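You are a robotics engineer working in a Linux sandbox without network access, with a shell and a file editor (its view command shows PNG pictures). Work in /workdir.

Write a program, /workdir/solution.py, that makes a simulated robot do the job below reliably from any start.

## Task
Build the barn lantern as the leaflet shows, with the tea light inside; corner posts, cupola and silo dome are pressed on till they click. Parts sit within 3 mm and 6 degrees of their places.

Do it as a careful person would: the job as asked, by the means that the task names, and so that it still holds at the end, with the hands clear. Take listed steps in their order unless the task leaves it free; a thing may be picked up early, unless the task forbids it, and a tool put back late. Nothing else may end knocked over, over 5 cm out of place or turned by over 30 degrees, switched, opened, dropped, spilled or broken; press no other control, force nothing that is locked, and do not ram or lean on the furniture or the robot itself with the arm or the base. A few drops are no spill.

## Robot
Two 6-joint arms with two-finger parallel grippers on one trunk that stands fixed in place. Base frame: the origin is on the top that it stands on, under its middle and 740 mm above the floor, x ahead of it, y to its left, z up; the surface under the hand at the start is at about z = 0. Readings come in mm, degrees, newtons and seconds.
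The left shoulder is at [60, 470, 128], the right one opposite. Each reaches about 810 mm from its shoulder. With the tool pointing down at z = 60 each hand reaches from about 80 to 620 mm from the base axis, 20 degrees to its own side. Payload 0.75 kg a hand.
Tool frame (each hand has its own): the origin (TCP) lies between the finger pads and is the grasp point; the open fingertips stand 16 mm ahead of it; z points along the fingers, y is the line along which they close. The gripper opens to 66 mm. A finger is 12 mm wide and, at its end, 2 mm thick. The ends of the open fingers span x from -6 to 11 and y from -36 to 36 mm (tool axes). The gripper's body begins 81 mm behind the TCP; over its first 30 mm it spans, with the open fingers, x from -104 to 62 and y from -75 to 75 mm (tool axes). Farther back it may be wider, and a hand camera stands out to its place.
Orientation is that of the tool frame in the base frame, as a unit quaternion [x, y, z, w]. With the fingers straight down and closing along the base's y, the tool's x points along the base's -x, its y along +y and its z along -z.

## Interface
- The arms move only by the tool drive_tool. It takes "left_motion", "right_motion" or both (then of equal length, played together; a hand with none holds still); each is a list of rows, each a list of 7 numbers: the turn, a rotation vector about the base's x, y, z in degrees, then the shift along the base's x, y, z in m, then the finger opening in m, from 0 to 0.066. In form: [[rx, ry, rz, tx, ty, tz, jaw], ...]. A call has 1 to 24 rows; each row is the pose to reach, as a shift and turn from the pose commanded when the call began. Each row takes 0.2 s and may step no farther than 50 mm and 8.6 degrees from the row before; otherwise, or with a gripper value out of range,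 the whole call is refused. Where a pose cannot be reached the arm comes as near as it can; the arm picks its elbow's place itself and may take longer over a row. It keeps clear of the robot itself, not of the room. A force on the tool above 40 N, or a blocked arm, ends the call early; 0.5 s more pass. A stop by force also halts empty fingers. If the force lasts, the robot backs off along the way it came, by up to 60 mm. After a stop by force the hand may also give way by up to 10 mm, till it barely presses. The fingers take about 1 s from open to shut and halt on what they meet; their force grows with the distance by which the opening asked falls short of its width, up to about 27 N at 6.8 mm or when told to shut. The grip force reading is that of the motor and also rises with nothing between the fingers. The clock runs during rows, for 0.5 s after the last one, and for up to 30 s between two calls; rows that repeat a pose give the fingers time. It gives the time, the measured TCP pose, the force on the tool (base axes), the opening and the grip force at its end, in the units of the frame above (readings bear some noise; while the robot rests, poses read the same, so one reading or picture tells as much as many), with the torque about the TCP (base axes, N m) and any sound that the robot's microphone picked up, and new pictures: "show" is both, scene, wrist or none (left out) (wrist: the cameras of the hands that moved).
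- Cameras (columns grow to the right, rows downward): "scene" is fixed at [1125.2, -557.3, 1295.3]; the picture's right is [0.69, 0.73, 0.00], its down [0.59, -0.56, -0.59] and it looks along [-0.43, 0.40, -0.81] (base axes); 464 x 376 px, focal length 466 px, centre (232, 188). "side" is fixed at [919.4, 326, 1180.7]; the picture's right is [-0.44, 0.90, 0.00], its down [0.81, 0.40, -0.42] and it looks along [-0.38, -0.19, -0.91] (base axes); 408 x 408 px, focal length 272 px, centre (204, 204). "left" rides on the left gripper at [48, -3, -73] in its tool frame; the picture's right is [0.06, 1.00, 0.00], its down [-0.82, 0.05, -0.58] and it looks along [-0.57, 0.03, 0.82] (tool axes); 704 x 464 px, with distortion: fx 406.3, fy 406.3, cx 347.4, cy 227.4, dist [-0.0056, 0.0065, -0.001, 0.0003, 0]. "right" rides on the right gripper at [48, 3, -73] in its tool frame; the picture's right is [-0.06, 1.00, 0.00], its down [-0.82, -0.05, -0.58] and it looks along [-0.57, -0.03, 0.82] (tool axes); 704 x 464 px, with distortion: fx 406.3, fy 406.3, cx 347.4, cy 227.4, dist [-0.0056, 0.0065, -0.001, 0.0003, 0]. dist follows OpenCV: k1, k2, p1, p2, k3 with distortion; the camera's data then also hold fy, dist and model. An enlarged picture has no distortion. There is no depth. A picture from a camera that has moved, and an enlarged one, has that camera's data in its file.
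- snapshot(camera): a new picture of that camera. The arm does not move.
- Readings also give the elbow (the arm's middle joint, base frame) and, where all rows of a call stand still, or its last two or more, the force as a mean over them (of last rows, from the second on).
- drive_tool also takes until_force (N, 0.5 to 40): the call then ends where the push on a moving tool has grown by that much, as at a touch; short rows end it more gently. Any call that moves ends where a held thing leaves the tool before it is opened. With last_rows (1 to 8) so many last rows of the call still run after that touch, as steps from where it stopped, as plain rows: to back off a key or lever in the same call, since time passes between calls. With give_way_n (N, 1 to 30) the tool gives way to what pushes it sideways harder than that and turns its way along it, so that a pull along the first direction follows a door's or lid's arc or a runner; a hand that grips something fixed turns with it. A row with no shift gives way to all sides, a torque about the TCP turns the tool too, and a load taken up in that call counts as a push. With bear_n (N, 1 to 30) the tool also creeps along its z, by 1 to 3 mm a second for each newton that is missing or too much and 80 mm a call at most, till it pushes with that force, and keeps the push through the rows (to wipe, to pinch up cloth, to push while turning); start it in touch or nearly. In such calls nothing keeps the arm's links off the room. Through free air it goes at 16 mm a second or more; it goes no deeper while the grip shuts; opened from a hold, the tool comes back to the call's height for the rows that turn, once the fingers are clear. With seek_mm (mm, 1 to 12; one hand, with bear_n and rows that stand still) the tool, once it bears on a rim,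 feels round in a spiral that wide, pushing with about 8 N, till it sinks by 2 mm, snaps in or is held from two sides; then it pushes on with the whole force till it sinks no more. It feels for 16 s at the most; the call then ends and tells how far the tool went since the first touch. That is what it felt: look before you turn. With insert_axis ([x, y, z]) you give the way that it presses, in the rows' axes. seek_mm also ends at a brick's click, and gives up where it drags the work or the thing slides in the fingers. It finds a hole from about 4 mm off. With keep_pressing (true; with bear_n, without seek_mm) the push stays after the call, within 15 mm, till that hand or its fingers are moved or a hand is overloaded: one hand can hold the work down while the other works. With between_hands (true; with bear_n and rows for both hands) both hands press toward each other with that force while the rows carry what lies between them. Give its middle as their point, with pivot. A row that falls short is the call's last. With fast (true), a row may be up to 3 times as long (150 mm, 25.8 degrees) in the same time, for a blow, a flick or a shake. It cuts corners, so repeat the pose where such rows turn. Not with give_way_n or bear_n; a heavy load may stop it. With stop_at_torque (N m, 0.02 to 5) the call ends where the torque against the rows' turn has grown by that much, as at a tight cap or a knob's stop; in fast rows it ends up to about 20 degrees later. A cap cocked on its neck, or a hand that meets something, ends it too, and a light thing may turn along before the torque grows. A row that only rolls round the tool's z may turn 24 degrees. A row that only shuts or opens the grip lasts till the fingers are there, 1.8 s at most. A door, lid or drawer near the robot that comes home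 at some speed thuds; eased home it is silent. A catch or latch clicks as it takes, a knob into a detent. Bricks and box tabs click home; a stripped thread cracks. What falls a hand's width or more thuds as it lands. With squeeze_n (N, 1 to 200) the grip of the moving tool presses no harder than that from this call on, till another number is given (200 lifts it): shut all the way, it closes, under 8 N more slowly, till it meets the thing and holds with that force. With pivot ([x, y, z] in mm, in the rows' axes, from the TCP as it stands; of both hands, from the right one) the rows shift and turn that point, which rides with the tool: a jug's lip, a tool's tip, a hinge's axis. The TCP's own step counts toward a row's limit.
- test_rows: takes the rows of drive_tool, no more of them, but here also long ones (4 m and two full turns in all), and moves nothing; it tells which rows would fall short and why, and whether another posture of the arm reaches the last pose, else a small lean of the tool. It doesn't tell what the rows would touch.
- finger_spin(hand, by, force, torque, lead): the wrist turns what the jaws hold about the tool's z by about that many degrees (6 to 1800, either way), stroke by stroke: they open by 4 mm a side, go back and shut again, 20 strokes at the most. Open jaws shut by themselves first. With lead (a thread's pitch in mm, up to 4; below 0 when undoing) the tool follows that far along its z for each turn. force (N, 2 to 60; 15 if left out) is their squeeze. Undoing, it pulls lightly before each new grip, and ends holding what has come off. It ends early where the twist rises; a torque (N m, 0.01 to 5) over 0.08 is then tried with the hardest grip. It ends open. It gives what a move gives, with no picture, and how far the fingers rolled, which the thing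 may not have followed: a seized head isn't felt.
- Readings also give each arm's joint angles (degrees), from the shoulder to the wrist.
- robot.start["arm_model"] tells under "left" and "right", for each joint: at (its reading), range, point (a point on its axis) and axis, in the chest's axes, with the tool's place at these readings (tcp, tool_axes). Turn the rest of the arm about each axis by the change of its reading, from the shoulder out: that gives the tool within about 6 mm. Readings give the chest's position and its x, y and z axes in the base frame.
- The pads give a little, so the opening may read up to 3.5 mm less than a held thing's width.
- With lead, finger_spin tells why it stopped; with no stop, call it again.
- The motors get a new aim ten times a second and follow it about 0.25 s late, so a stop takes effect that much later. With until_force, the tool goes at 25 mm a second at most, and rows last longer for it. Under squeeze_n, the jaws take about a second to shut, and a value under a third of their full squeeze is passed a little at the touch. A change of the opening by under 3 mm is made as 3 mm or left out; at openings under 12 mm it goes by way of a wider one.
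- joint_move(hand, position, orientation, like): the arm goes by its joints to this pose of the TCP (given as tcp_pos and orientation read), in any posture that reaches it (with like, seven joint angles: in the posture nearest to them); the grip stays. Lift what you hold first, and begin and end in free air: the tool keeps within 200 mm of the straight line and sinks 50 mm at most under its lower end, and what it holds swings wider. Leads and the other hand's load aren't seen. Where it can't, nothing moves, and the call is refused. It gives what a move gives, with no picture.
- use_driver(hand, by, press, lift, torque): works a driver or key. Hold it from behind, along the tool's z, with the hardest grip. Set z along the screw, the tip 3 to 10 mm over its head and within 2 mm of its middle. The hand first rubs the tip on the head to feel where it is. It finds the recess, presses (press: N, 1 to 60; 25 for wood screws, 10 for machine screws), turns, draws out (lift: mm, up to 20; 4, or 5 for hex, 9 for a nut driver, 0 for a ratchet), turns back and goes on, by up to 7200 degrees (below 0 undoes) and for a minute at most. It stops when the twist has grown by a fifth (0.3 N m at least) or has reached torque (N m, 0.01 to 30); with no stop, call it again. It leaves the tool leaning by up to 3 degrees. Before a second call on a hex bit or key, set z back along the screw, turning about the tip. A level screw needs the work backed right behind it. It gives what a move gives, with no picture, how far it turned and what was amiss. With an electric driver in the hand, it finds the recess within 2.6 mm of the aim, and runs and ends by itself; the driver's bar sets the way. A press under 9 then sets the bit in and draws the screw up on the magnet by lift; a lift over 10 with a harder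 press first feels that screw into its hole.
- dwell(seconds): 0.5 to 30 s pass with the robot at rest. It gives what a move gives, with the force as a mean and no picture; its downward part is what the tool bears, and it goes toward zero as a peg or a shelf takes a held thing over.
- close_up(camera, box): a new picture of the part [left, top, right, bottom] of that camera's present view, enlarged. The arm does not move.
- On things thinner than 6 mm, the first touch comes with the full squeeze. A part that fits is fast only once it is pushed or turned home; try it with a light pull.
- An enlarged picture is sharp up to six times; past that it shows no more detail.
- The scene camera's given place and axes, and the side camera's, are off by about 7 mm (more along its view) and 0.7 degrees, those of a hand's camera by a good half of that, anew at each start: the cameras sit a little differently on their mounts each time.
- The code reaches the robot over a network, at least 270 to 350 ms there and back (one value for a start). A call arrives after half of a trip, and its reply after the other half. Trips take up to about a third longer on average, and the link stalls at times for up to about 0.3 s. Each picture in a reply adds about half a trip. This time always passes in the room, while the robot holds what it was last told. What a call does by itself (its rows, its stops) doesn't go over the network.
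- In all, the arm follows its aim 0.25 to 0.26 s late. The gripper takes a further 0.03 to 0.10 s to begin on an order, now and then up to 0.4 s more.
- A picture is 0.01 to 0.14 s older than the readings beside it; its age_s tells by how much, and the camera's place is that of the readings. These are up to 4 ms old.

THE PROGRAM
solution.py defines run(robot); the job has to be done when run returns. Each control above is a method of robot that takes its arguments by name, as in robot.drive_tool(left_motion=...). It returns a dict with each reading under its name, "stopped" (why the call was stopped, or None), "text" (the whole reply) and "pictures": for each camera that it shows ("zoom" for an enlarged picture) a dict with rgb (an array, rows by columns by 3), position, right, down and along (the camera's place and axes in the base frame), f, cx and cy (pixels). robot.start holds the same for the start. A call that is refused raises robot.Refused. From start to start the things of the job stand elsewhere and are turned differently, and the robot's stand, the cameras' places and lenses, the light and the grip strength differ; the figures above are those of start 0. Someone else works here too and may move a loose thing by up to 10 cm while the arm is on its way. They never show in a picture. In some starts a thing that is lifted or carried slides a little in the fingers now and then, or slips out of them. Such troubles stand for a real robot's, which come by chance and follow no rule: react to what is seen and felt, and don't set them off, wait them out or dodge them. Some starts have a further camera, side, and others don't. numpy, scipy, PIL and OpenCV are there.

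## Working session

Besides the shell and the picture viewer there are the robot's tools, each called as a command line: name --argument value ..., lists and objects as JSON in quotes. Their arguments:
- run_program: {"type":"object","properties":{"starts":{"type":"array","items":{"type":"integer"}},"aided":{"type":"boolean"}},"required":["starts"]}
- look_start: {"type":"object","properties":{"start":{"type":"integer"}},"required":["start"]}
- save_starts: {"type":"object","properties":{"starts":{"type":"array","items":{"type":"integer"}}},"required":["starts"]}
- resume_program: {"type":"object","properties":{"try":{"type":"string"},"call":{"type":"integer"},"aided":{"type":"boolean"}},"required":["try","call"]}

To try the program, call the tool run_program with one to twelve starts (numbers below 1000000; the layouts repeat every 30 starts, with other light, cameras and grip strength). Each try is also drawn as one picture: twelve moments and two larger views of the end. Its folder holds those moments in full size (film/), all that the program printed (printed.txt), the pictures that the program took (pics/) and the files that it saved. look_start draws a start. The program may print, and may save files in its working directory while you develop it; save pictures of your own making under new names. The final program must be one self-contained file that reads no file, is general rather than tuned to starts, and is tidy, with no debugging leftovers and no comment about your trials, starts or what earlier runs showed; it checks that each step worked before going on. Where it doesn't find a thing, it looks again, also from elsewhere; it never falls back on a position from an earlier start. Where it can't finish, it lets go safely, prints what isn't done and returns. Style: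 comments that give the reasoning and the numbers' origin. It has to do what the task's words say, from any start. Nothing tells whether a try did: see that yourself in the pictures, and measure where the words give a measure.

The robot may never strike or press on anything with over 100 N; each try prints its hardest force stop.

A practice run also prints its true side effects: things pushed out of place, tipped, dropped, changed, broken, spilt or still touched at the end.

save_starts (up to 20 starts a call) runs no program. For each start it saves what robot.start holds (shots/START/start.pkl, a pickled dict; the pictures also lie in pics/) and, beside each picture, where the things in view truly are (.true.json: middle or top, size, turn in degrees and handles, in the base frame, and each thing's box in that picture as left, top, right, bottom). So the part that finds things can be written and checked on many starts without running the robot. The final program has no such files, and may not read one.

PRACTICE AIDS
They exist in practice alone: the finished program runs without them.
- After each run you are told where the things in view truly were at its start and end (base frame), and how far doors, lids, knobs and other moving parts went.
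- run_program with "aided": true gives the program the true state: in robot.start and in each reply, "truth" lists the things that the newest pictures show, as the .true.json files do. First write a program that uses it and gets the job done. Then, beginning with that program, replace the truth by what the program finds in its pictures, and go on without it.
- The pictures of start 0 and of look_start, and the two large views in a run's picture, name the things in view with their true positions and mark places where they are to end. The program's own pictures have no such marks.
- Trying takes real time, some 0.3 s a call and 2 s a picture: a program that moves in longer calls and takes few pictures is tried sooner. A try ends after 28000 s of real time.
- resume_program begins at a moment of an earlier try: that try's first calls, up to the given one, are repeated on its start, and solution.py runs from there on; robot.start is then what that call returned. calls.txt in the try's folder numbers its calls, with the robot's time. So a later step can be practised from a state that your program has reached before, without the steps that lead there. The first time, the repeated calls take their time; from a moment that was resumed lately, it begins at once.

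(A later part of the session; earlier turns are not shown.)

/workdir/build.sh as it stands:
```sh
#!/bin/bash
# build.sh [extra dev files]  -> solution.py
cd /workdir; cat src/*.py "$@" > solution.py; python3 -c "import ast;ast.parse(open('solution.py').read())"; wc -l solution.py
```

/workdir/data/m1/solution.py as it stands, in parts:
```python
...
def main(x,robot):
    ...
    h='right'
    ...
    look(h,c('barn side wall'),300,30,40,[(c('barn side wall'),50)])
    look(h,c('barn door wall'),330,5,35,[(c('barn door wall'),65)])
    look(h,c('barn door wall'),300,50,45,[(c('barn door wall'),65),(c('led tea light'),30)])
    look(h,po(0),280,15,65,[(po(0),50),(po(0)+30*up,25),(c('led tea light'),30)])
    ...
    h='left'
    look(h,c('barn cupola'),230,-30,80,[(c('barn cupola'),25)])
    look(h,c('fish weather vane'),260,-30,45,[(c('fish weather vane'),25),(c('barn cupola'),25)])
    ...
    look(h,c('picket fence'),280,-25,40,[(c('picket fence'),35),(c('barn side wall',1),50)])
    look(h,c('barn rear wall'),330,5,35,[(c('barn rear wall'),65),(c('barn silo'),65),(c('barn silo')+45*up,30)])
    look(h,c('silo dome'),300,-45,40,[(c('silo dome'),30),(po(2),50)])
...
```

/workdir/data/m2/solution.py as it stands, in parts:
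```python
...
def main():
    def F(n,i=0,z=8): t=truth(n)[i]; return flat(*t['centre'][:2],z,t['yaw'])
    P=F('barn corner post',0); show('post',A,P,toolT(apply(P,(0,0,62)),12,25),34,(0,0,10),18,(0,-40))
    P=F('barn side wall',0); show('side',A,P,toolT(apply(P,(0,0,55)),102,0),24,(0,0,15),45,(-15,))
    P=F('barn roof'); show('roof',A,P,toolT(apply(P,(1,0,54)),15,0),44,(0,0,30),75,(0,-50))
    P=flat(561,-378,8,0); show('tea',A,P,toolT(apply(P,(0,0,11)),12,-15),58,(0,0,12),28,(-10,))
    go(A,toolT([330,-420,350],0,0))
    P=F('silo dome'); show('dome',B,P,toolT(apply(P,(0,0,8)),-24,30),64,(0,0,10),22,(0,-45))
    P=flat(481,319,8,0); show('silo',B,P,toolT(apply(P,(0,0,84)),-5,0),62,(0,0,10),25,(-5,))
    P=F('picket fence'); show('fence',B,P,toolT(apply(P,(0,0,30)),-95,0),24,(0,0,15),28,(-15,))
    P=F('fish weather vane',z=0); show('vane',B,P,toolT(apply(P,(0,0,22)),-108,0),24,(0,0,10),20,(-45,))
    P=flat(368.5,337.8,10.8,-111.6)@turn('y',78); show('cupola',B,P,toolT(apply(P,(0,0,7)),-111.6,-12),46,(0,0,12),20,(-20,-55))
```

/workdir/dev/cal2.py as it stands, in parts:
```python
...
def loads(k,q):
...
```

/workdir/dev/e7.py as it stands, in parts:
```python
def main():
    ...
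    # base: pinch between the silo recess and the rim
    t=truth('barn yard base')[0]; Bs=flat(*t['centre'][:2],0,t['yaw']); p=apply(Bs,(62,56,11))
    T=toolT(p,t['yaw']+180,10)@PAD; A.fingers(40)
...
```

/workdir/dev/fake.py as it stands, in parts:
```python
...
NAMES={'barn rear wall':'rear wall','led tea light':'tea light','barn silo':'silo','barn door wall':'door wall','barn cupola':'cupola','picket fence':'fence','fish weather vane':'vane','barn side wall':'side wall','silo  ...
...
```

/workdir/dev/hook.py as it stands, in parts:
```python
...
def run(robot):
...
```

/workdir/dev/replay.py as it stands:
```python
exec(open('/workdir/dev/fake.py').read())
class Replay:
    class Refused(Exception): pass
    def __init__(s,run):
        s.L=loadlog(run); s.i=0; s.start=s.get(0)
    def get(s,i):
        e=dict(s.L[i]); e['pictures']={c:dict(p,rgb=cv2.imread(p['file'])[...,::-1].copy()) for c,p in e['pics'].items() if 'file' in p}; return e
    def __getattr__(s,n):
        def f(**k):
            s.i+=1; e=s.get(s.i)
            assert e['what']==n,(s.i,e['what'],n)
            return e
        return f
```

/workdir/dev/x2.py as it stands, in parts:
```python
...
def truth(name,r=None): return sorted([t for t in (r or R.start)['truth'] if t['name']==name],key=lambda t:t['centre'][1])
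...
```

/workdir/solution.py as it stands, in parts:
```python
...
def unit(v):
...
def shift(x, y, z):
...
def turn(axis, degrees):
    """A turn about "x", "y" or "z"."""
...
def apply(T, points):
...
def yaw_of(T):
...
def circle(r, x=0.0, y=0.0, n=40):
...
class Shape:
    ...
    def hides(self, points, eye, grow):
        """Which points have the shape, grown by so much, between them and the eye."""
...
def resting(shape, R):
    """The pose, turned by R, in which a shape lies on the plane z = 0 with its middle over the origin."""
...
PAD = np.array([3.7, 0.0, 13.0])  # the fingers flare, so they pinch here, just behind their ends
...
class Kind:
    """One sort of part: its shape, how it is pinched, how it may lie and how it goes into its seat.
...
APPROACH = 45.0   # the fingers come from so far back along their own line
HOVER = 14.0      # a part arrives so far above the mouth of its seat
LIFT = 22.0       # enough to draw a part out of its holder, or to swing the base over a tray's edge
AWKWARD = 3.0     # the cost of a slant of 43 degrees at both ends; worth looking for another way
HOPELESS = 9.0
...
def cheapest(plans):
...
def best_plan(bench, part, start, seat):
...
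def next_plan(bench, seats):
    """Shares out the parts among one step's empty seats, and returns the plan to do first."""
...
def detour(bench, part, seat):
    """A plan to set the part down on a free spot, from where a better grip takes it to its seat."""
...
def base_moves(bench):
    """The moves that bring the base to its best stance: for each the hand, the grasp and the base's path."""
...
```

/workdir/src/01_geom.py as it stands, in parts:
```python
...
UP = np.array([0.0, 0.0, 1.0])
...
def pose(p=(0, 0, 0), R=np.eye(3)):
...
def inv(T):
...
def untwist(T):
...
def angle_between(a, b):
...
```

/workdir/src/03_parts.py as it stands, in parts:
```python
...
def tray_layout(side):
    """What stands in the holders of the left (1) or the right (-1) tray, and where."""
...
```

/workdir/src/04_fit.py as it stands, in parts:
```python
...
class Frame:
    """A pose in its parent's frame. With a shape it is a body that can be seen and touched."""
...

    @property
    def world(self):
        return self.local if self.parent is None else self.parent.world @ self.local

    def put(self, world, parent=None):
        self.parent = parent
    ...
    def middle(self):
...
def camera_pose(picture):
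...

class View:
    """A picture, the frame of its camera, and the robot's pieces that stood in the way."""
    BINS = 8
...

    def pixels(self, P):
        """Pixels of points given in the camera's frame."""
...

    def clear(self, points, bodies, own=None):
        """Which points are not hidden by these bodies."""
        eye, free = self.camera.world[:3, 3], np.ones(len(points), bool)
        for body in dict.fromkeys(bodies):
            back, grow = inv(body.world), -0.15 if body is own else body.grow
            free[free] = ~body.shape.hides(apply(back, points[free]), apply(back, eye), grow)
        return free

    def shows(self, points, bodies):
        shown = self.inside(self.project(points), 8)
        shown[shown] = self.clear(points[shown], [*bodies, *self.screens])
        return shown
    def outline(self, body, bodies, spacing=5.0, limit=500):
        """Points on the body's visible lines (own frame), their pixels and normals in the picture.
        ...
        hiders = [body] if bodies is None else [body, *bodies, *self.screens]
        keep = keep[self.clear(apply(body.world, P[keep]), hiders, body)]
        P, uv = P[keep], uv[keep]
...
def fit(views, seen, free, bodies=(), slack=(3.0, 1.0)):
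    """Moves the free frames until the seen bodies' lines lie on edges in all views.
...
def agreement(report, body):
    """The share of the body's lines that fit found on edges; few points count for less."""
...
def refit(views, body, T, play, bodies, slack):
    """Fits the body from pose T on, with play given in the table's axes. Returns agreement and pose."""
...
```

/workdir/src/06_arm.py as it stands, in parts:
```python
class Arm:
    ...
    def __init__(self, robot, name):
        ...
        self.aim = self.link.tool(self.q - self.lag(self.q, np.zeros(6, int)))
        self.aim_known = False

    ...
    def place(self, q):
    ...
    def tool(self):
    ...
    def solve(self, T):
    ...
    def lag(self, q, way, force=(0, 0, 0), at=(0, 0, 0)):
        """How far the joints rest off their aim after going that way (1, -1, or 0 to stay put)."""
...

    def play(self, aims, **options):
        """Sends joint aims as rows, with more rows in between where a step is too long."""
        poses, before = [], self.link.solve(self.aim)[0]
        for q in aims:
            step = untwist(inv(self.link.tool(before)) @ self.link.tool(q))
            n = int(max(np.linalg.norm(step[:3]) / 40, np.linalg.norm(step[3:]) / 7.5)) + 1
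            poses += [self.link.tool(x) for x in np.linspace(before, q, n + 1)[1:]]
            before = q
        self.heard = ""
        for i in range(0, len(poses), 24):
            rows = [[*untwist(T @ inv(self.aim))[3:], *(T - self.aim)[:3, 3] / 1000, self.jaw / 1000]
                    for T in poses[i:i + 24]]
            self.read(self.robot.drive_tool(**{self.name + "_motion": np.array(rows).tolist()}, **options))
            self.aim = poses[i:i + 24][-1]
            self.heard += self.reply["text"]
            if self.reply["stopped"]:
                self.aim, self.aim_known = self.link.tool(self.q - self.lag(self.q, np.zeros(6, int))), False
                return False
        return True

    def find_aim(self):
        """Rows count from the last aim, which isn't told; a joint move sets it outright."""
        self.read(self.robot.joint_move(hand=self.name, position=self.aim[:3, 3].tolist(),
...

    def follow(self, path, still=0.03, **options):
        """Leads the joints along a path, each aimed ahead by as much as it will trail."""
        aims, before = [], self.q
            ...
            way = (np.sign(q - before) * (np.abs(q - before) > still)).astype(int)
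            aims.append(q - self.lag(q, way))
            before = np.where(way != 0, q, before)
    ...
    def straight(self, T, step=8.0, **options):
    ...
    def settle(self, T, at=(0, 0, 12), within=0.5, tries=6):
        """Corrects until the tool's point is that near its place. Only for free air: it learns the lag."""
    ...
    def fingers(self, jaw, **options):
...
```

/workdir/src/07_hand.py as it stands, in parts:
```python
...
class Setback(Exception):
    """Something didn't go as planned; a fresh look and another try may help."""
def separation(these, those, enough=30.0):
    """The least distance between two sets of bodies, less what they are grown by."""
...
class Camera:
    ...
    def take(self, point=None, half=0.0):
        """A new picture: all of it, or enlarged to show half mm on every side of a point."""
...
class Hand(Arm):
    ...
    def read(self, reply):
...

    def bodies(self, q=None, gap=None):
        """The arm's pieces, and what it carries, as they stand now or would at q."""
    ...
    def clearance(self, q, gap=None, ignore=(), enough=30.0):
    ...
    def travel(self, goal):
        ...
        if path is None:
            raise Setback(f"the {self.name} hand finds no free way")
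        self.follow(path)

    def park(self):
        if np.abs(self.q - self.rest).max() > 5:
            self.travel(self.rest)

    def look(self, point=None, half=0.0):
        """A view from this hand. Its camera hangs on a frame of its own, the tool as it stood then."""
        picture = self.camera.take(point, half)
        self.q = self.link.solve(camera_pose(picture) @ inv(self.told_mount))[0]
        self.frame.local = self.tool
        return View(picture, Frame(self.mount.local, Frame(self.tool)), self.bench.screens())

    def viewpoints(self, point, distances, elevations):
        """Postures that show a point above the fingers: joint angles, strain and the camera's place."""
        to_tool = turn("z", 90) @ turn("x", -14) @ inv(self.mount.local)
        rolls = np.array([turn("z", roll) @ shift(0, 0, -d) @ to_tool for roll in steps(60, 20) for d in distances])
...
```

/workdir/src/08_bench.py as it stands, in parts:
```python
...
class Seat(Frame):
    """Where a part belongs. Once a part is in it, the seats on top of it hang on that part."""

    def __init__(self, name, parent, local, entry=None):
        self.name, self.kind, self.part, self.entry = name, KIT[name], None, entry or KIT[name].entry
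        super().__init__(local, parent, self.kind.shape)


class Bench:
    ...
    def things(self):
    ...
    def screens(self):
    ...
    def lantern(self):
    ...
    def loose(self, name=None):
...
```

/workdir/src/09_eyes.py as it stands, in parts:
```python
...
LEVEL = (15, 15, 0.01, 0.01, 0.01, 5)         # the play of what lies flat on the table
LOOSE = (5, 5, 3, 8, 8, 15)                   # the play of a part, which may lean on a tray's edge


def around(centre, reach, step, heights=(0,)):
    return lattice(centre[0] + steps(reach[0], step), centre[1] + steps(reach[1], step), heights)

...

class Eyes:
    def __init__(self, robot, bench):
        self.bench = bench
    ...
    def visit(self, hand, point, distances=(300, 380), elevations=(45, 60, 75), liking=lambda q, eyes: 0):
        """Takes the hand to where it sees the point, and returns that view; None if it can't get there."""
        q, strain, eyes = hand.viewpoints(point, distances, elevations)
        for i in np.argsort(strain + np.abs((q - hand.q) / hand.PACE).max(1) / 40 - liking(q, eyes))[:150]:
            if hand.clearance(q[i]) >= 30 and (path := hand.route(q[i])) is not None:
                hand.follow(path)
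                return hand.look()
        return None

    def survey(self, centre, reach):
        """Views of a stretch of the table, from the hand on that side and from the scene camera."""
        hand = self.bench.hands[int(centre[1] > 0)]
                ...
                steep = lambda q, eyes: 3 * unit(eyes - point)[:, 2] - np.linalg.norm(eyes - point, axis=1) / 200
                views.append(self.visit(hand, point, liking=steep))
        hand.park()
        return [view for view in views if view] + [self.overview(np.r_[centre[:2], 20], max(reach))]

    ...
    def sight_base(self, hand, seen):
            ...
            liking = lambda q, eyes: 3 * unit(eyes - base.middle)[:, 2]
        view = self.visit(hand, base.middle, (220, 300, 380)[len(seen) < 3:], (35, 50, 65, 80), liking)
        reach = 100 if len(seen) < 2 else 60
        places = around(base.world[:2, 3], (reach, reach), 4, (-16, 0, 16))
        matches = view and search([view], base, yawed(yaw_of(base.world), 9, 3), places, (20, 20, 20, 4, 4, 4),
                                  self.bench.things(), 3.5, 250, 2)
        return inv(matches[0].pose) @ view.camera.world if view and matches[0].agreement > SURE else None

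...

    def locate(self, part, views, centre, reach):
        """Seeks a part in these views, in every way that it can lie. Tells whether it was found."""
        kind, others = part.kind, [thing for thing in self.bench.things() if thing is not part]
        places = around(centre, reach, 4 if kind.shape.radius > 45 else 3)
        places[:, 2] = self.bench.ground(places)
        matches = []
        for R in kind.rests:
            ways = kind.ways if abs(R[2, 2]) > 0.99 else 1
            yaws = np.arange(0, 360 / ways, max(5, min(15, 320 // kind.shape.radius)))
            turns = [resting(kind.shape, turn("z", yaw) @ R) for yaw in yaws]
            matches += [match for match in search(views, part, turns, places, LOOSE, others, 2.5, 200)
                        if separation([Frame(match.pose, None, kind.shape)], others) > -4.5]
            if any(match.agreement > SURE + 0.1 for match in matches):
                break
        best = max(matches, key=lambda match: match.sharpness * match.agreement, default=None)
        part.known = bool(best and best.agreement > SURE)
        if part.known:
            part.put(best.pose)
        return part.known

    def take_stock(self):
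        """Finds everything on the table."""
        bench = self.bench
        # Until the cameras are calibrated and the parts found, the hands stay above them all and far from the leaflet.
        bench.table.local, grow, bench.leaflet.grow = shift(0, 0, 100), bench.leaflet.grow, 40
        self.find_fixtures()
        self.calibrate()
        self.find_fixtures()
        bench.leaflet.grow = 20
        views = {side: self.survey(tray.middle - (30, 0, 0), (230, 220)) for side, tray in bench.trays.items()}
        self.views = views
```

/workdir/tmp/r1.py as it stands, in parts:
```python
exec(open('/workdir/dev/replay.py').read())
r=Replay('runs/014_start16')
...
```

View /workdir/tmp/a.png

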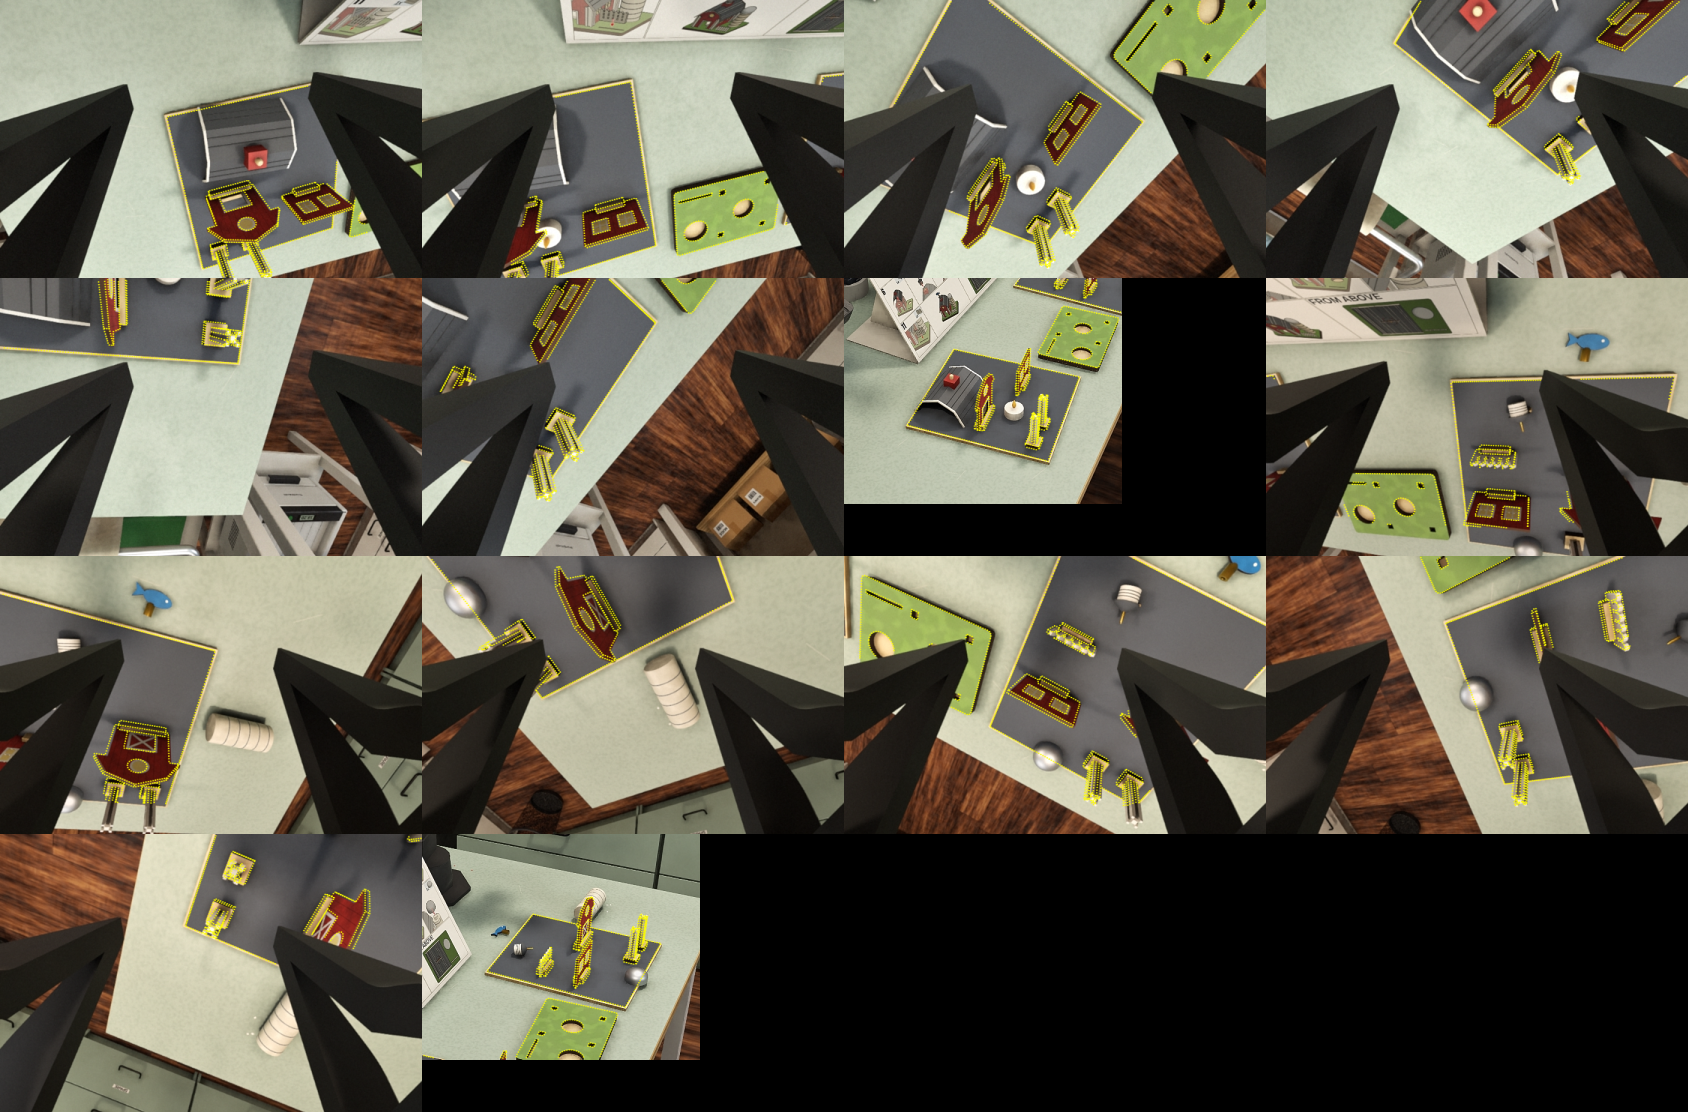

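```bash
cd /workdir
cat > tmp/r2.py <<'EOF'
exec(open('/workdir/dev/replay.py').read())
run_=sys.argv[1]; n=int(run_.split('start')[1])
r=Replay(run_); eyes=run(r); b=eyes.bench; b.table.local=np.eye(4); b.leaflet.grow=8
T=truth(n)
def err(p):
    c=[np.array(t['centre']) for t in T if NAMES.get(t['name'])==p.name]
    return min((p.middle-x for x in c),key=np.linalg.norm,default=None)
views=eyes.views[-1]+eyes.views[1]
free={v.camera.parent:(.6,.6,.6,.2,.2,.2) for v in views if v.camera.parent}
t0=time.time()
rep=fit(views,[b.base,*eyes.laden.values()],{**free,eyes.scene.lens.camera:(5,5,10,.3,.3,.3),**{t:LEVEL for t in (b.base,*b.trays.values())}},[b.base,b.leaflet,*eyes.laden.values()],(4,2,1))
print([round(agreement(rep,x),2) for x in (b.base,*eyes.laden.values())],time.time()-t0)
for side,tray in b.trays.items():
    for name,L in tray_layout(side):
        p=next(p for p in b.loose(name) if not p.known)
        sh,at=refit(views,p,tray.world@L,(2,2,.3,2,2,3),b.things(),(2.5,1)); p.put(at); p.known=True
        print(name,round(sh,2),untwist(inv(tray.world@L)@at),err(p))
_s=search
def search(*a,**k):
    M=_s(*a,**k); print('    ',[(round(m.sharpness,2),round(m.agreement,2),*m.pose[:2,3].round()) for m in M[:4]].__repr__().replace('np.float64','')); return M
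for p in sorted([p for p in b.parts if not p.known],key=lambda p:-p.shape.radius):
    t0=time.time(); ok=eyes.locate(p,views,(470,0),(260,600)); print(p.name,ok,err(p),'tilt',angle_between(p.world[:3,2],UP).round(),[t['tilt'] for t in T if NAMES.get(t['name'])==p.name],round(time.time()-t0,1))
EOF
OMP_NUM_THREADS=1 python3 tmp/r2.py runs/014_start16
```

```text
[np.float64(0.99), np.float64(0.89), np.float64(0.89)] 0.3755497932434082
side wall 0.92 [-0.26  0.25 -0.1   0.22 -0.09  0.14] [-0.07 -0.15 -0.1 ]
door wall 0.91 [ 0.1   0.05 -0.13  0.03 -0.26  0.04] [-0.53  0.05 -0.14]
post 0.9 [-0.06  0.03  0.08  0.12 -0.11  0.15] [ 0.11 -0.32 -0.67]
post 0.93 [ 0.17  0.21  0.11  0.33 -0.24  0.49] [-0.49  0.64 -0.64]
side wall 0.95 [ 0.61  0.21 -0.03 -0.13 -0.1  -0.04] [-0.21 -0.47 -0.03]
rear wall 0.93 [-0.18 -0.07 -0.15 -0.07  0.3   0.02] [ 0.27 -0.65 -0.15]
post 0.85 [-0.01  0.09  0.2   0.16  0.29  0.05] [-0.58 -0.67 -0.55]
post 0.92 [-0.12 -0.22  0.13 -0.17  0.38 -0.18] [ 0.1  -0.82 -0.62]
fence 0.8 [ 0.41 -0.21 -0.09 -0.35  0.6  -0.09] [-0.38 -0.05 -0.59]
     [((0.32), (0.92), (441.0), (-231.0)), ((0.22), (0.51), (441.0), (-230.0)), ((0.19), (0.5), (435.0), (-229.0)), ((0.1), (0.4), (431.0), (-233.0))]
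roof True [-0.11  0.05 -0.07] tilt 0.0 [0] 9.2
     [((0.11), (0.41), (569.0), (-203.0)), ((0.09), (0.48), (586.0), (-566.0)), ((0.06), (0.54), (291.0), (-121.0)), ((0.06), (0.41), (437.0), (507.0))]
     [((0.33), (0.92), (442.0), (497.0)), ((0.28), (0.78), (441.0), (498.0)), ((0.26), (0.83), (440.0), (586.0)), ((0.25), (0.74), (448.0), (498.0))]
silo True [-0.48 -1.37 -0.57] tilt 90.0 [90] 23.2
     [((0.21), (0.63), (589.0), (-42.0)), ((0.18), (0.7), (531.0), (-254.0)), ((0.18), (0.69), (345.0), (303.0)), ((0.16), (0.6), (597.0), (200.0))]
     [((0.25), (0.7), (281.0), (378.0)), ((0.16), (0.58), (325.0), (385.0)), ((0.15), (0.51), (645.0), (328.0)), ((0.13), (0.58), (324.0), (372.0))]
     [((0.31), (0.9), (324.0), (375.0)), ((0.15), (0.46), (585.0), (131.0)), ((0.14), (0.44), (640.0), (336.0)), ((0.11), (0.52), (621.0), (319.0))]
vane True [-0.51 -0.35  0.68] tilt 99.0 [99] 34.7
     [((0.44), (0.93), (567.0), (-204.0)), ((0.21), (0.54), (626.0), (332.0)), ((0.03), (0.36), (307.0), (375.0)), ((0.0), (0.46), (587.0), (392.0))]
tea light True [-0.01  0.21  0.32] tilt 1.0 [0] 2.3
     [((0.28), (0.79), (623.0), (331.0)), ((0.16), (0.63), (612.0), (34.0)), ((0.13), (0.45), (599.0), (-571.0)), ((0.08), (0.66), (602.0), (462.0))]
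dome True [-1.22 -0.8   0.32] tilt 3.0 [0] 2.3
     [((0.12), (0.68), (588.0), (396.0)), ((0.1), (0.62), (635.0), (-257.0)), ((0.08), (0.72), (587.0), (446.0)), ((0.07), (0.6), (384.0), (304.0))]
     [((0.22), (0.89), (376.0), (301.0)), ((0.14), (0.61), (391.0), (308.0)), ((0.12), (0.64), (388.0), (304.0)), ((0.12), (0.62), (369.0), (302.0))]
cupola True [ 0.13 -0.19  0.68] tilt 73.0 [77] 13.4
```

```bash
cd /workdir && python3 - <<'EOF'
import re
def sub(f,a,b):
    s=open(f).read(); assert s.count(a)==1,(f,a,s.count(a)); open(f,'w').write(s.replace(a,b))
# --- vision helpers
sub('src/04_fit.py','''    def clear(self, points, bodies, own=None):
        """Which points are not hidden by these bodies."""
        eye, free = self.camera.world[:3, 3], np.ones(len(points), bool)
        for body in dict.fromkeys(bodies):
            back, grow = inv(body.world), -0.15 if body is own else body.grow
            free[free] = ~body.shape.hides(apply(back, points[free]), apply(back, eye), grow)
        return free

''','')
sub('src/04_fit.py','''class View:
''','''def unhidden(points, eyes, bodies, own=None):
    """Which points have none of these bodies between them and their eye."""
    eyes, free = np.broadcast_to(eyes, points.shape), np.ones(len(points), bool)
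    for body in dict.fromkeys(bodies):
        back, grow = inv(body.world), -0.15 if body is own else body.grow
        free[free] = ~body.shape.hides(apply(back, points[free]), apply(back, eyes[free]), grow)
    return free


class View:
''')
sub('src/04_fit.py','self.clear(points[shown], [*bodies','unhidden(points[shown], self.eye, [*bodies')
sub('src/04_fit.py','self.clear(apply(body.world, P[keep]), hiders','unhidden(apply(body.world, P[keep]), self.eye, hiders')
sub('src/04_fit.py','''    def pixels(self, P):''','''    @property
    def eye(self):
        return self.camera.world[:3, 3]

    def pixels(self, P):''')
# --- arm
sub('src/06_arm.py','''    def follow(self, path, still=0.03, **options):
        """Leads the joints along a path, each aimed ahead by as much as it will trail."""''','''    def follow(self, path, push=0.0, still=0.03, **options):
        """Leads the joints along a path, each aimed ahead by as much as it will trail.

        With push, they are aimed further by as much as they yield when the fingertips press down so hard.
        """''')
sub('src/06_arm.py','aims.append(q - self.lag(q, way))','aims.append(q - self.lag(q, way, push * UP, PAD))')
# --- hand
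sub('src/07_hand.py','''    def bodies(self, q=None''','''    def play(self, aims, **options):
        """As the arm's, but a stop or a lost load is a setback."""
        stop = None if super().play(aims, **options) else self.reply["stopped"]
        if stop and self.load:
            super().play([self.link.solve(self.aim)[0]] * 6)  # time for empty fingers to shut
        if self.load and self.gap < 1.5:
            part = self.drop_load()
            part.known = False
            raise Setback(f"the {part.name} has slipped out of the {self.name} hand")
        if stop:
            raise Setback(f"the {self.name} arm has stopped: {stop}")

    def take_load(self, part):
        self.load = part
        part.put(part.world, self.frame)

    def drop_load(self):
        part, self.load = self.load, None
        part.put(part.world)
        return part

    def bodies(self, q=None''')
sub('src/07_hand.py','''        if np.abs(self.q - self.rest).max() > 5:
            self.travel(self.rest)

    def look(self, point=None, half=0.0):
        """A view from this hand. Its camera hangs on a frame of its own, the tool as it stood then."""
        picture = self.camera.take(point, half)
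        self.q = self.link.solve(camera_pose(picture) @ inv(self.told_mount))[0]
        self.frame.local = self.tool
        return View(picture, Frame(self.mount.local, Frame(self.tool)), self.bench.screens())
''','''        if np.abs(self.q - self.rest).max() > 5:
            self.travel(self.rest)
        if not self.aim_known:
            self.find_aim()

    def look(self, point=None, halves=(0.0,)):
        """Views from this hand. Their camera hangs on a frame of its own, the tool as it stood then."""
        pictures = [self.camera.take(point, half) for half in halves]
        self.q = self.link.solve(camera_pose(pictures[-1]) @ inv(self.told_mount))[0]
        self.frame.local = self.tool
        camera = Frame(self.mount.local, Frame(self.tool))
        return [View(picture, camera, self.bench.screens()) for picture in pictures]
''')
sub('src/07_hand.py','''            raise Setback(f"the {self.name} hand finds no free way")
''','''            raise Setback(f"the {self.name} hand finds no free way")
        self.learnt *= 0.5  # it holds only in part for another posture
''')
# --- bench
sub('src/08_bench.py','''    """Where a part belongs. Once a part is in it, the seats on top of it hang on that part."""
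''','''    """Where a part belongs. Once filled it follows its part, and so do the seats on top of it."""
''')
sub('src/08_bench.py','''        super().__init__(local, parent, self.kind.shape)
''','''        self.home = local
        super().__init__(local, parent, self.kind.shape)

    def alike(self, T):
        """Of the poses in which the part looks as it does at T, the one nearest to this seat's."""
        if self.kind.ways == Kind.ROUND:
            return T @ turn("z", yaw_of(inv(T) @ self.world))
        return max(T @ self.kind.spins, key=lambda S: (S * self.world)[:3, :3].sum())

    def fill(self, part):
        self.put(self.alike(part.world), self.parent)
        self.part, part.parent, part.local = part, self, np.eye(4)

    def clear(self):
        self.part.put(self.part.world)
        self.part, self.local = None, self.home

    def miss(self):
        """How far the part's middle is from its place, and by what angle it is turned from it."""
        error = inv(self.home) @ self.local
        return np.linalg.norm(apply(error, self.shape.middle) - self.shape.middle), np.linalg.norm(untwist(error)[3:])
''')
s=open('src/09_eyes.py').read()
s=s.replace('''        """Takes the hand to where it sees the point, and returns that view; None if it can't get there."""''','''        """Takes the hand to where it sees the point. Tells whether it found such a place."""''')
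s=s.replace('''                hand.follow(path)
                return hand.look()
        return None
''','''                hand.follow(path)
                if hand.jaw < 66:
                    hand.fingers(66)
                return True
        return False
''').replace("if hand.clearance(q[i]) >= 30 and","if hand.clearance(q[i], 66) >= 30 and")
s=s.replace("                views.append(self.visit(hand, point, liking=steep))\n","                views += hand.look() if self.visit(hand, point, liking=steep) else []\n")
s=s.replace("return [view for view in views if view] + [self","return views + [self")
s=s.replace('''        view = self.visit(hand, base.middle, (220, 300, 380)[len(seen) < 3:], (35, 50, 65, 80), liking)
        reach = 100''','''        if not self.visit(hand, base.middle, (220, 300, 380)[len(seen) < 3:], (35, 50, 65, 80), liking):
            return None
        view, reach = hand.look()[0], 100''')
s=s.replace('''        matches = view and search([view], base, yawed(yaw_of(base.world), 9, 3), places, (20, 20, 20, 4, 4, 4),
                                  self.bench.things(), 3.5, 250, 2)
        return inv(matches[0].pose) @ view.camera.world if view and matches[0].agreement > SURE else None''','''        match = search([view], base, yawed(yaw_of(base.world), 9, 3), places, (20, 20, 20, 4, 4, 4),
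                       self.bench.things(), 3.5, 250, 2)[0]
        return inv(match.pose) @ view.camera.world if match.agreement > SURE else None''')
s=s.replace('''LOOSE = (5, 5, 3, 8, 8, 15)                   # the play of a part, which may lean on a tray's edge
''','''LOOSE = (5, 5, 3, 8, 8, 15)                   # the play of a part, which may lean on a tray's edge
SEATED = (1, 1, 1, 1.5, 1.5, 1.5)
HELD = (3, 1.5, 3, 4, 10, 4)                  # in the tool's axes; a part swivels most about the closing line
CALIBRATED = (0.6, 0.6, 0.6, 0.2, 0.2, 0.2)   # what is left of a hand's error
''')
s=s.replace('''class Eyes:
''','''def cameras_of(views):
    return {view.camera.parent: CALIBRATED for view in views if view.camera.parent}


class Eyes:
''')
s=s[:s.index("    def locate(self")]+'''    def locate(self, part, views, centre, reach):
        """Seeks a part in these views, in every way that it can lie. Tells whether it was found."""
        kind, others = part.kind, [thing for thing in self.bench.things() if thing is not part]
        places = around(centre, reach, 4 if kind.shape.radius > 45 else 3)
        places[:, 2] = self.bench.ground(places)
        matches = []
        for R in kind.rests:
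            ways = kind.ways if abs(R[2, 2]) > 0.99 else 1
            yaws = np.arange(0, 360 / ways, max(5, min(15, 320 // kind.shape.radius)))
            turns = [resting(kind.shape, turn("z", yaw) @ R) for yaw in yaws]
            matches += [match for match in search(views, part, turns, places, LOOSE, others, 2.5, 200)
                        if separation([Frame(match.pose, None, kind.shape)], others) > -4.5]
            if any(match.agreement > SURE + 0.15 for match in matches):
                break
        best = max(matches, key=lambda match: match.sharpness * match.agreement, default=None)
        part.known = bool(best and best.agreement > SURE)
        if part.known:
            part.put(best.pose)
        return part.known

    def take_stock(self):
        """Finds everything on the table."""
        bench = self.bench
        # Until the cameras are calibrated and the parts found, the hands stay above them all and far from the leaflet.
        bench.table.local, grow, bench.leaflet.grow = shift(0, 0, 100), bench.leaflet.grow, 40
        self.find_fixtures()
        self.calibrate()
        self.find_fixtures()
        bench.leaflet.grow = 20
        views = [view for tray in bench.trays.values() for view in self.survey(tray.middle - (30, 0, 0), (230, 220))]
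        fixtures = [bench.base, bench.leaflet, *self.laden.values()]
        free = dict.fromkeys([bench.base, bench.leaflet, *bench.trays.values()], LEVEL)
        fit(views, fixtures, {**free, **cameras_of(views), self.scene.lens.camera: (5, 5, 10, 0.3, 0.3, 0.3)},
            fixtures, (4, 2, 1))
        for side, tray in bench.trays.items():
            for name, holder in tray_layout(side):
                part = next(part for part in bench.loose(name) if not part.known)
                share, part.local = refit(views, part, tray.world @ holder, SEATED, bench.things(), (2.5, 1))
                part.known = share > SURE
        for part in sorted(bench.parts, key=lambda part: -part.shape.radius):
            if not part.known:
                self.locate(part, views, (470, 0), (260, 600))
        bench.table.local, bench.leaflet.grow = np.eye(4), grow

    def close_looks(self, hand, bodies, count=2, elevations=(20, 35, 50)):
        """Whole and enlarged views of these bodies, from where they are hidden least and from unlike sides."""
        points = np.vstack([apply(b.world, b.shape.cloud[::len(b.shape.cloud) // 25]) for b in bodies])
        centre = (points.min(0) + points.max(0)) / 2
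        hiders = [thing for thing in self.bench.things() if thing not in bodies] + hand.other.bodies()[:5]
        views = []

        def liking(q, eyes):
            spots, index = np.unique(eyes.round(1), axis=0, return_inverse=True)
            shown = unhidden(np.tile(points, (len(spots), 1)), np.repeat(spots, len(points), 0), hiders)
            shown = shown.reshape(len(spots), -1).mean(1)
            across = [np.linalg.norm(np.cross(unit(spots - centre), unit(view.eye - centre)), axis=1) for view in views]
            across = np.min(across, axis=0) if views else 0
            return (5 * shown / max(shown.max(), 0.1) + 3 * across
                    - np.linalg.norm(spots - centre, axis=1) / 200)[index.ravel()]

        for _ in range(count):
            if self.visit(hand, centre, (180, 240, 320), elevations, liking):
                views += self.look_at(hand, bodies)
        return views

    def look_at(self, hand, bodies):
        corners = np.vstack([apply(body.world, body.shape.corners) for body in bodies])
        centre = (corners.min(0) + corners.max(0)) / 2
        return hand.look(centre, (1000, np.linalg.norm(corners - centre, axis=1).max() + 8))

    def gauge(self, views, part, seat=None, slack=(3, 1.2, 0.6)):
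        """Fits a part, together with the lantern if it is near its seat, so that the cameras' errors cancel."""
        bench, holder = self.bench, part.parent
        pivot = Frame(holder.world @ pose(PAD) if holder else pose(part.middle))
        part.put(part.world, pivot)
        seen, free = [part], {pivot: HELD if holder else LOOSE, **cameras_of(views)}
        if seat and seat.parent:
            seen += bench.lantern()
            free.update({s: SEATED for s in bench.seats if s.part}, **{})
            free[bench.base] = np.divide(LEVEL, 5)
        report = fit(views, seen, free, bench.things(), slack)
        part.put(part.world, holder)
        return agreement(report, part)

    def check_base(self, hand):
        """Looks where the base stands now."""
        bench, base = self.bench, self.bench.base
        views = self.close_looks(hand, [base], elevations=(45, 60))
        for reach, yaw in (20, 12), (130, 180):
            match = search(views, base, yawed(yaw_of(base.world), yaw, 3), around(base.middle, (reach, reach), 4),
                           LEVEL, bench.things(), 3, tries=3)[0]
            if match.agreement > SURE:
                base.put(match.pose)
                return
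        raise Setback("the base is not to be seen")

    def check_part(self, hand, part):
        """Looks closely at a loose part. Tells whether it still lies as it was believed to."""
        before = part.world
        views = self.close_looks(hand, [part], elevations=(30, 45, 60))
        if self.gauge(views, part) < SURE:
            part.put(before)
            self.locate(part, views + [self.overview(part.middle, 150)], part.middle, (130, 130))
            return False
        if part.kind.ways == Kind.ROUND:  # turned so that one of its pinches closes level
            part.put(part.world @ turn("z", np.degrees(np.arctan2(part.world[2, 1], part.world[2, 0]))))
        return True

    def seek(self, part):
        """Looks for a lost part: around where it was last, then all over the table."""
        bench = self.bench
        stretches = [(part.middle, (130, 130))] * (part.middle[0] > 150) + [((430, y), (300, 330)) for y in (-330, 330)]
        if not any(self.locate(part, self.survey(centre, reach), centre, reach) for centre, reach in stretches):
            raise Setback(f"the {part.name} is not to be seen")
'''
s=s.replace(", **{})",")")
open('src/09_eyes.py','w').write(s)
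EOF
cat > src/11_build.py <<'EOF'


# ----------------------------------------------------------------------------
# Building: one hand carries a part, and the other one watches it from the side
# ----------------------------------------------------------------------------

class Builder:
    def __init__(self, robot):
        self.bench = Bench(robot)
        self.eyes = Eyes(robot, self.bench)

    def pick(self, hand, part, grasp):
        hand.other.park()
        hand.fingers(grasp.opening)
        hand.travel(hand.solve(part.world @ grasp.tool @ shift(0, 0, -APPROACH))[0])
        views = self.eyes.look_at(hand, [part])
        report = fit(views, [part], cameras_of(views), self.bench.things(), (3, 1.2, 0.6))
        if sum(count for count, _ in report.values()) > 60 and agreement(report, part) < 0.5:
            raise Setback(f"the {part.name} is no longer where it was")
        # That look also tells how far this hand is off in this very posture.
        T = hand.tool @ inv(views[0].camera.parent.world) @ part.world @ grasp.tool
        for back, within in (20, 1.0), (6, 1.0), (0, 0.5):
            hand.straight(T @ shift(0, 0, -back), 5)
            hand.settle(T @ shift(0, 0, -back), within=within)
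            if np.linalg.norm(apply(hand.tool, PAD) - apply(T, PAD - back * UP)) > 2.5:
                raise Setback(f"something keeps the fingers from the {part.name}")
        hand.fingers(0)
        if not max(0.78 * grasp.width - 3, 1.5) < hand.gap < grasp.width + 2:
            raise Setback(f"the fingers have shut to {hand.gap:.0f} mm, which isn't the {part.name}")
        hand.take_load(part)

    def let_go(self, hand, opening):
        hand.follow([hand.q])  # no more push, or the hand would jump
        if hand.load:
            hand.drop_load()
        hand.fingers(opening)
        hand.straight(hand.tool @ shift(0, 0, -APPROACH), 5)

    def tool_for(self, plan, height):
        return shift(0, 0, height) @ plan.seat.world @ plan.spin @ inv(plan.part.local)

    def height(self, plan):
        return plan.part.middle[2] - plan.seat.middle[2]

    def align(self, plan):
        """Measures how the part sits in the fingers, and brings it just above the mouth of its seat."""
        hand, part, seat = plan.hand, plan.part, plan.seat
        for _ in range(3):
            before = apply(part.world, part.shape.corners)
            views = self.eyes.close_looks(hand.other, [part, seat]) + self.eyes.look_at(hand, [part, seat])
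            if self.eyes.gauge(views, part, seat, (6, 3, 1.2, 0.6)) < SURE:
                raise Setback(f"the {part.name} is not to be seen in the fingers")
            if np.abs(apply(part.world, part.shape.corners) - before).max() < 6:
                break
            hand.straight(self.tool_for(plan, seat.entry + HOVER))
        for above in 7, 3:
            hand.straight(self.tool_for(plan, seat.entry + above), 4)
            hand.settle(self.tool_for(plan, seat.entry + above), part.local[:3, 3], above / 10)
        self.eyes.gauge(self.eyes.look_at(hand.other, [part, seat]), part, seat)

    def lower(self, plan, most):
        """Leads the part down, and pushes harder while it doesn't move, with most newtons at the last."""
        hand, push, height = plan.hand, 0.0, self.height(plan)
        while push <= most and height > -3:
            step = 6 if 8 < height < plan.seat.entry - 8 else 2
            hand.straight(self.tool_for(plan, height - step), 3, push=push)
            if "click" in hand.heard:
                return True
            if height - self.height(plan) < step / 4:
                push += 2 + push / 6
            height = self.height(plan)
        return False

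    def carry_out(self, plan):
        hand, part, seat = plan.hand, plan.part, plan.seat
        self.pick(hand, part, plan.grasp)
        hand.straight(shift(0, 0, LIFT) @ hand.tool, 4)
        hand.travel(hand.solve(self.tool_for(plan, seat.entry + HOVER))[0])
        for _ in range(5):
            self.align(plan)
            clicked = self.lower(plan, 5 if seat.parent else 0)
            if self.height(plan) < 4:
                break
            hand.straight(self.tool_for(plan, seat.entry + HOVER), 4)
        else:
            raise Setback(f"the {part.name} doesn't go into its seat")
        if seat.parent and part.kind.clicks and not clicked:
            clicked = self.lower(plan, 45)
        self.let_go(hand, plan.grasp.opening)
        self.eyes.gauge(self.eyes.look_at(hand.other, [part]) + self.eyes.look_at(hand, [part]), part, seat)
        if seat.parent:
            seat.fill(part)

    def move_base(self):
        """Shifts and turns the base to where the hands reach the seats that are left."""
        base = self.bench.base
        for hand, grasp, path in base_moves(self.bench):
            hand.other.park()
            self.eyes.check_base(hand)
            self.pick(hand, base, grasp)
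            lift = path[0, 2, 3]
            hand.straight(shift(0, 0, lift) @ hand.tool, 4)
            marks = [hand.q] + [hand.solve(T @ inv(base.local))[0] for T in path[1:]]
            hand.follow([q for a, b in zip(marks, marks[1:]) for q in np.linspace(a, b, 5)[1:]])
            hand.straight(shift(0, 0, -lift) @ path[-1] @ inv(base.local), 4)
            self.let_go(hand, grasp.opening)
            self.eyes.check_base(hand)

    def fill_one(self, seats):
        bench = self.bench
        for part in bench.loose():
            if not part.known and part.name in [seat.name for seat in seats]:
                self.eyes.seek(part)
        plan = next_plan(bench, seats)
        if plan.part.name in ("tea light", "silo") or (plan.cost > AWKWARD and not plan.part.kind.stands):
            self.move_base()
            plan = next_plan(bench, seats)
        for _ in range(3):
            plan.hand.other.park()
            if not self.eyes.check_part(plan.hand, plan.part):
                raise Setback(f"the {plan.part.name} is no longer where it was")
            plan = best_plan(bench, plan.part, plan.part.world, plan.seat)
            ways = detour(bench, plan.part, plan.seat) if plan.cost > AWKWARD else []
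            if not ways or cheapest(ways).cost > plan.cost - 0.7:
                break
            self.carry_out(cheapest(ways))
        if plan.cost >= HOPELESS:
            raise Setback(f"no hand can take the {plan.part.name} to its seat")
        self.carry_out(plan)

    def prepare(self):
        for hand in self.bench.hands:
            hand.straight(shift(0, 0, max(330 - hand.tool[2, 3], 10)) @ hand.tool, 30)
        for hand in sorted(self.bench.hands, key=lambda hand: -abs(hand.tool[1, 3])):
            hand.park()
        self.eyes.take_stock()

    def build(self):
        for step in self.bench.steps:
            while seats := [seat for seat in step if not seat.part]:
                self.fill_one(seats)
        for hand in self.bench.hands:
            hand.park()
EOF
cat > src/12_job.py <<'EOF'


def run(robot):
    builder = Builder(robot)
    builder.prepare()
    builder.build()
EOF
cat > dev/hook.py <<'EOF'


# ======== dev hooks ========
import pickle,time,traceback,sys,base64,zlib,os
np.set_printoptions(precision=2,suppress=True,linewidth=200)
NAMES={'barn yard base':'base','barn rear wall':'rear wall','led tea light':'tea light','barn silo':'silo','barn door wall':'door wall','barn cupola':'cupola','picket fence':'fence','fish weather vane':'vane','barn side wall':'side wall','silo dome':'dome','barn corner post':'post','barn roof':'roof'}
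RESUME=None; STOP_AFTER=None; LINES=[]
def note(*a):
    LINES.append('%4d %6.1f '%(len(R.log)-1+R.n0,R.log[-1].get('clock') or R.clock)+' '.join('%.2f'%x if isinstance(x,float) else str(x) for x in a))
class Rec:
    def __init__(s,r): s.r=r; s.start=r.start; s.Refused=r.Refused; s.log=[]; s.tag=None; s.truth=[]; s.n0=0; s.clock=0; s.states={}; s.add('start',r.start,{})
    def add(s,what,r,k):
        d={a:b for a,b in r.items() if a!='pictures'}; d['pics']={c:{a:b for a,b in p.items() if a!='rgb'} for c,p in (r.get('pictures') or {}).items()}
        d.update(what=what,n=len(s.log),args=k,tag=s.tag,cam=k.get('camera'),wall=time.time(),cpu=time.process_time()); s.log.append(d)
        s.clock=r.get('clock') or s.clock
        if r.get('truth') and d['pics']: s.truth=r['truth']+[t for t in s.truth if t['name'] not in [u['name'] for u in r['truth']]]
        if len(s.log)>1:
            if r.get('stopped'): note('STOP',r['stopped'])
            for l in r.get('text','').split('\n'):
                if any(w in l.lower() for w in ('sound','click','thud','crack','heard','short')): note('TEXT',l[:200])
        return r
    def __getattr__(s,n): return lambda **k: s.add(n,getattr(s.r,n)(**k),k)
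    def save(s): pickle.dump(s.log,open('log.pkl','wb')); pickle.dump(s.states,open('states.pkl','wb')); open('notes.txt','w').write('\n'.join(LINES)+'\n')
def terr(p):
    c=[t for t in R.truth if NAMES.get(t['name'])==p.name]
    if not c: return '-'
    t=min(c,key=lambda t:np.linalg.norm(p.middle-t['centre']))
    return 'err %s tilt %.0f/%s'%((p.middle-t['centre']).round(1),angle_between(p.world[:3,2],UP),t.get('tilt'))
def overlay(name,views,seen,bodies):
    ims=[]
    for v in views:
        im=np.zeros((464,704,3),'u1'); im[:v.size[1],:v.size[0]]=v.rgb[:464,:704,::-1]
        for b in seen:
            for u in v.outline(b,bodies,6,2000)[1]: cv2.circle(im,tuple(int(round(a*16)) for a in u),12,(0,255,255) if b is seen[0] else (255,255,0),-1,cv2.LINE_AA,4)
        ims.append(im)
    if ims: os.makedirs('ov',exist_ok=True); cv2.imwrite('ov_%04d_%s.jpg'%(len(R.log)-1+R.n0,name.replace(' ','')),np.hstack(ims))
def wrap_method(cls,name,before=None,after=None):
    f=getattr(cls,name)
    def g(s,*a,**k):
        c=before(s,*a,**k) if before else None
        r=f(s,*a,**k)
        if after: after(s,r,c,*a,**k)
        return r
    setattr(cls,name,g)
def rel(part,seat): return untwist(inv(seat.world)@seat.alike(part.world))
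def a_gauge(s,r,c,views,part,seat=None,*a,**k):
    P=part.parent.world@pose(PAD) if part.parent else pose(part.middle)
    note('  gauge',part.name,'agree',float(r),'chg',untwist(inv(P)@part.world@inv(c[0])@P).round(1),terr(part),*(('seat',rel(part,seat).round(1),'base',untwist(inv(c[1])@s.bench.base.world)[[0,1,5]].round(1)) if seat else ()))
    overlay(part.name,views[1::2],[part]+(s.bench.lantern() if seat else []),s.bench.things())
wrap_method(Eyes,'gauge',lambda s,v,p,*a,**k:(p.world,s.bench.base.world),a_gauge)
wrap_method(Eyes,'take_stock',None,lambda s,r,c:note('stock',*['%s:%s'%(p.name,terr(p) if p.known else 'UNKNOWN') for p in s.bench.parts if not p.known or p.kind.stands],*[(h.name,h.offsets.round(1).tolist()) for h in s.bench.hands]))
wrap_method(Eyes,'check_base',lambda s,*a:s.bench.base.world,lambda s,r,c,*a:note('  base at',s.bench.base.middle.round(),round(yaw_of(s.bench.base.world)),'chg',untwist(inv(c)@s.bench.base.world).round(1),terr(s.bench.base)))
wrap_method(Eyes,'locate',None,lambda s,r,c,p,*a:note('  locate',p.name,r,p.middle.round(),terr(p)))
wrap_method(Builder,'pick',None,lambda s,r,c,h,p,g:note('  picked',p.name,'gap',h.gap,'off',untwist(pose(-PAD)@p.local@g.tool@pose(PAD)).round(1)))
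def b_carry(s,p): note('CARRY',p.part.name,p.hand.name,'cost',float(p.cost),'slant',round(angle_between(p.grasp.tool[:3,2],-UP)),'from',p.part.middle.round(),'to',p.seat.middle.round(),'' if p.seat.parent else 'DETOUR')
def a_carry(s,r,c,p):
    if p.seat.parent: note('DONE',p.part.name,np.array(p.seat.miss()),untwist(inv(p.seat.home)@p.seat.local).round(1))
    if STOP_AFTER and STOP_AFTER(s,p): raise KeyboardInterrupt
wrap_method(Builder,'carry_out',b_carry,a_carry)
TRACE=None
def b_lower(s,p,*a):
    global TRACE; TRACE=[p,'(%.1f %.1f %.1f)'%tuple(rel(p.part,p.seat)[:3])]
def a_lower(s,r,c,p,*a):
    global TRACE; note('  lower',r,*TRACE[1:]); TRACE=None
def a_follow(s,r,c,path,push=0,**k):
    if TRACE: TRACE.append('(%.1f %.1f %.1f%s)'%(*rel(TRACE[0].part,TRACE[0].seat)[:3],' p%.0f f%.0f'%(push,s.force[2]) if push else ''))
wrap_method(Builder,'lower',b_lower,a_lower); wrap_method(Arm,'follow',None,a_follow)
def state(B):
    b=B.bench; st=dict(R.start0); st['pictures']={c:{**{k:v for k,v in p.items() if k!='rgb'},'shape':np.shape(p['rgb'])} for c,p in st['pictures'].items()}; st.pop('truth',0)
    return dict(start=st,hands=[{k:getattr(h,k) for k in ('offsets','root','learnt','aim','aim_known','jaw','q','gap')}|{'m':h.mount.local} for h in b.hands],scene=B.eyes.scene.lens.camera.local,
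        things=[(t.world,t.known) for t in (b.base,b.leaflet,*b.trays.values(),*b.parts)],seats=[b.parts.index(x.part) if x.part else None for x in b.seats])
def restore(B,S):
    b=B.bench
    for h,d in zip(b.hands,S['hands']):
        for k,v in d.items(): setattr(h,k,v)
        h.mount.local=d['m']; h.frame.local=h.tool
    B.eyes.scene.lens.camera.local=S['scene']
    for t,(T,k) in zip((b.base,b.leaflet,*b.trays.values(),*b.parts),S['things']): t.put(T); t.known=k
    for x,i in zip(b.seats,S['seats']):
        if i is not None: x.fill(b.parts[i])
def b_fill(s,seats,*a):
    R.states[len(R.log)-1+R.n0]=pickle.loads(pickle.dumps(state(s))); note('STEP',seats[0].name,len(seats)); R.save()
wrap_method(Builder,'fill_one',b_fill)
_run=run
def run(robot):
    global R
    R=Rec(robot)
    if RESUME:
        SS=pickle.loads(zlib.decompress(base64.b64decode(RESUME)))
        n0,S=SS[0] if len(SS)==1 else min(SS,key=lambda x:x[1]['key'](robot))
        R.n0=n0; st=dict(S['start']); st['pictures']={c:dict(p,rgb=np.zeros(p['shape'],'u1')) for c,p in st['pictures'].items()}; R.start=st
        Builder.prepare=lambda B:restore(B,S)
    R.start0=R.start
    try: _run(R)
    except KeyboardInterrupt: pass
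    except Exception as e: note('EXC',traceback.format_exc()[-900:]); print('EXC',repr(e))
    finally: R.save(); print('cpu %.0f wall %.0f'%(time.process_time(),R.log[-1]['wall']-R.log[0]['wall']),'done',sum('DONE' in l for l in LINES))
EOF
./build.sh dev/hook.py && python3 -c "exec(open('solution.py').read())"
```

```text
1892 solution.py
```

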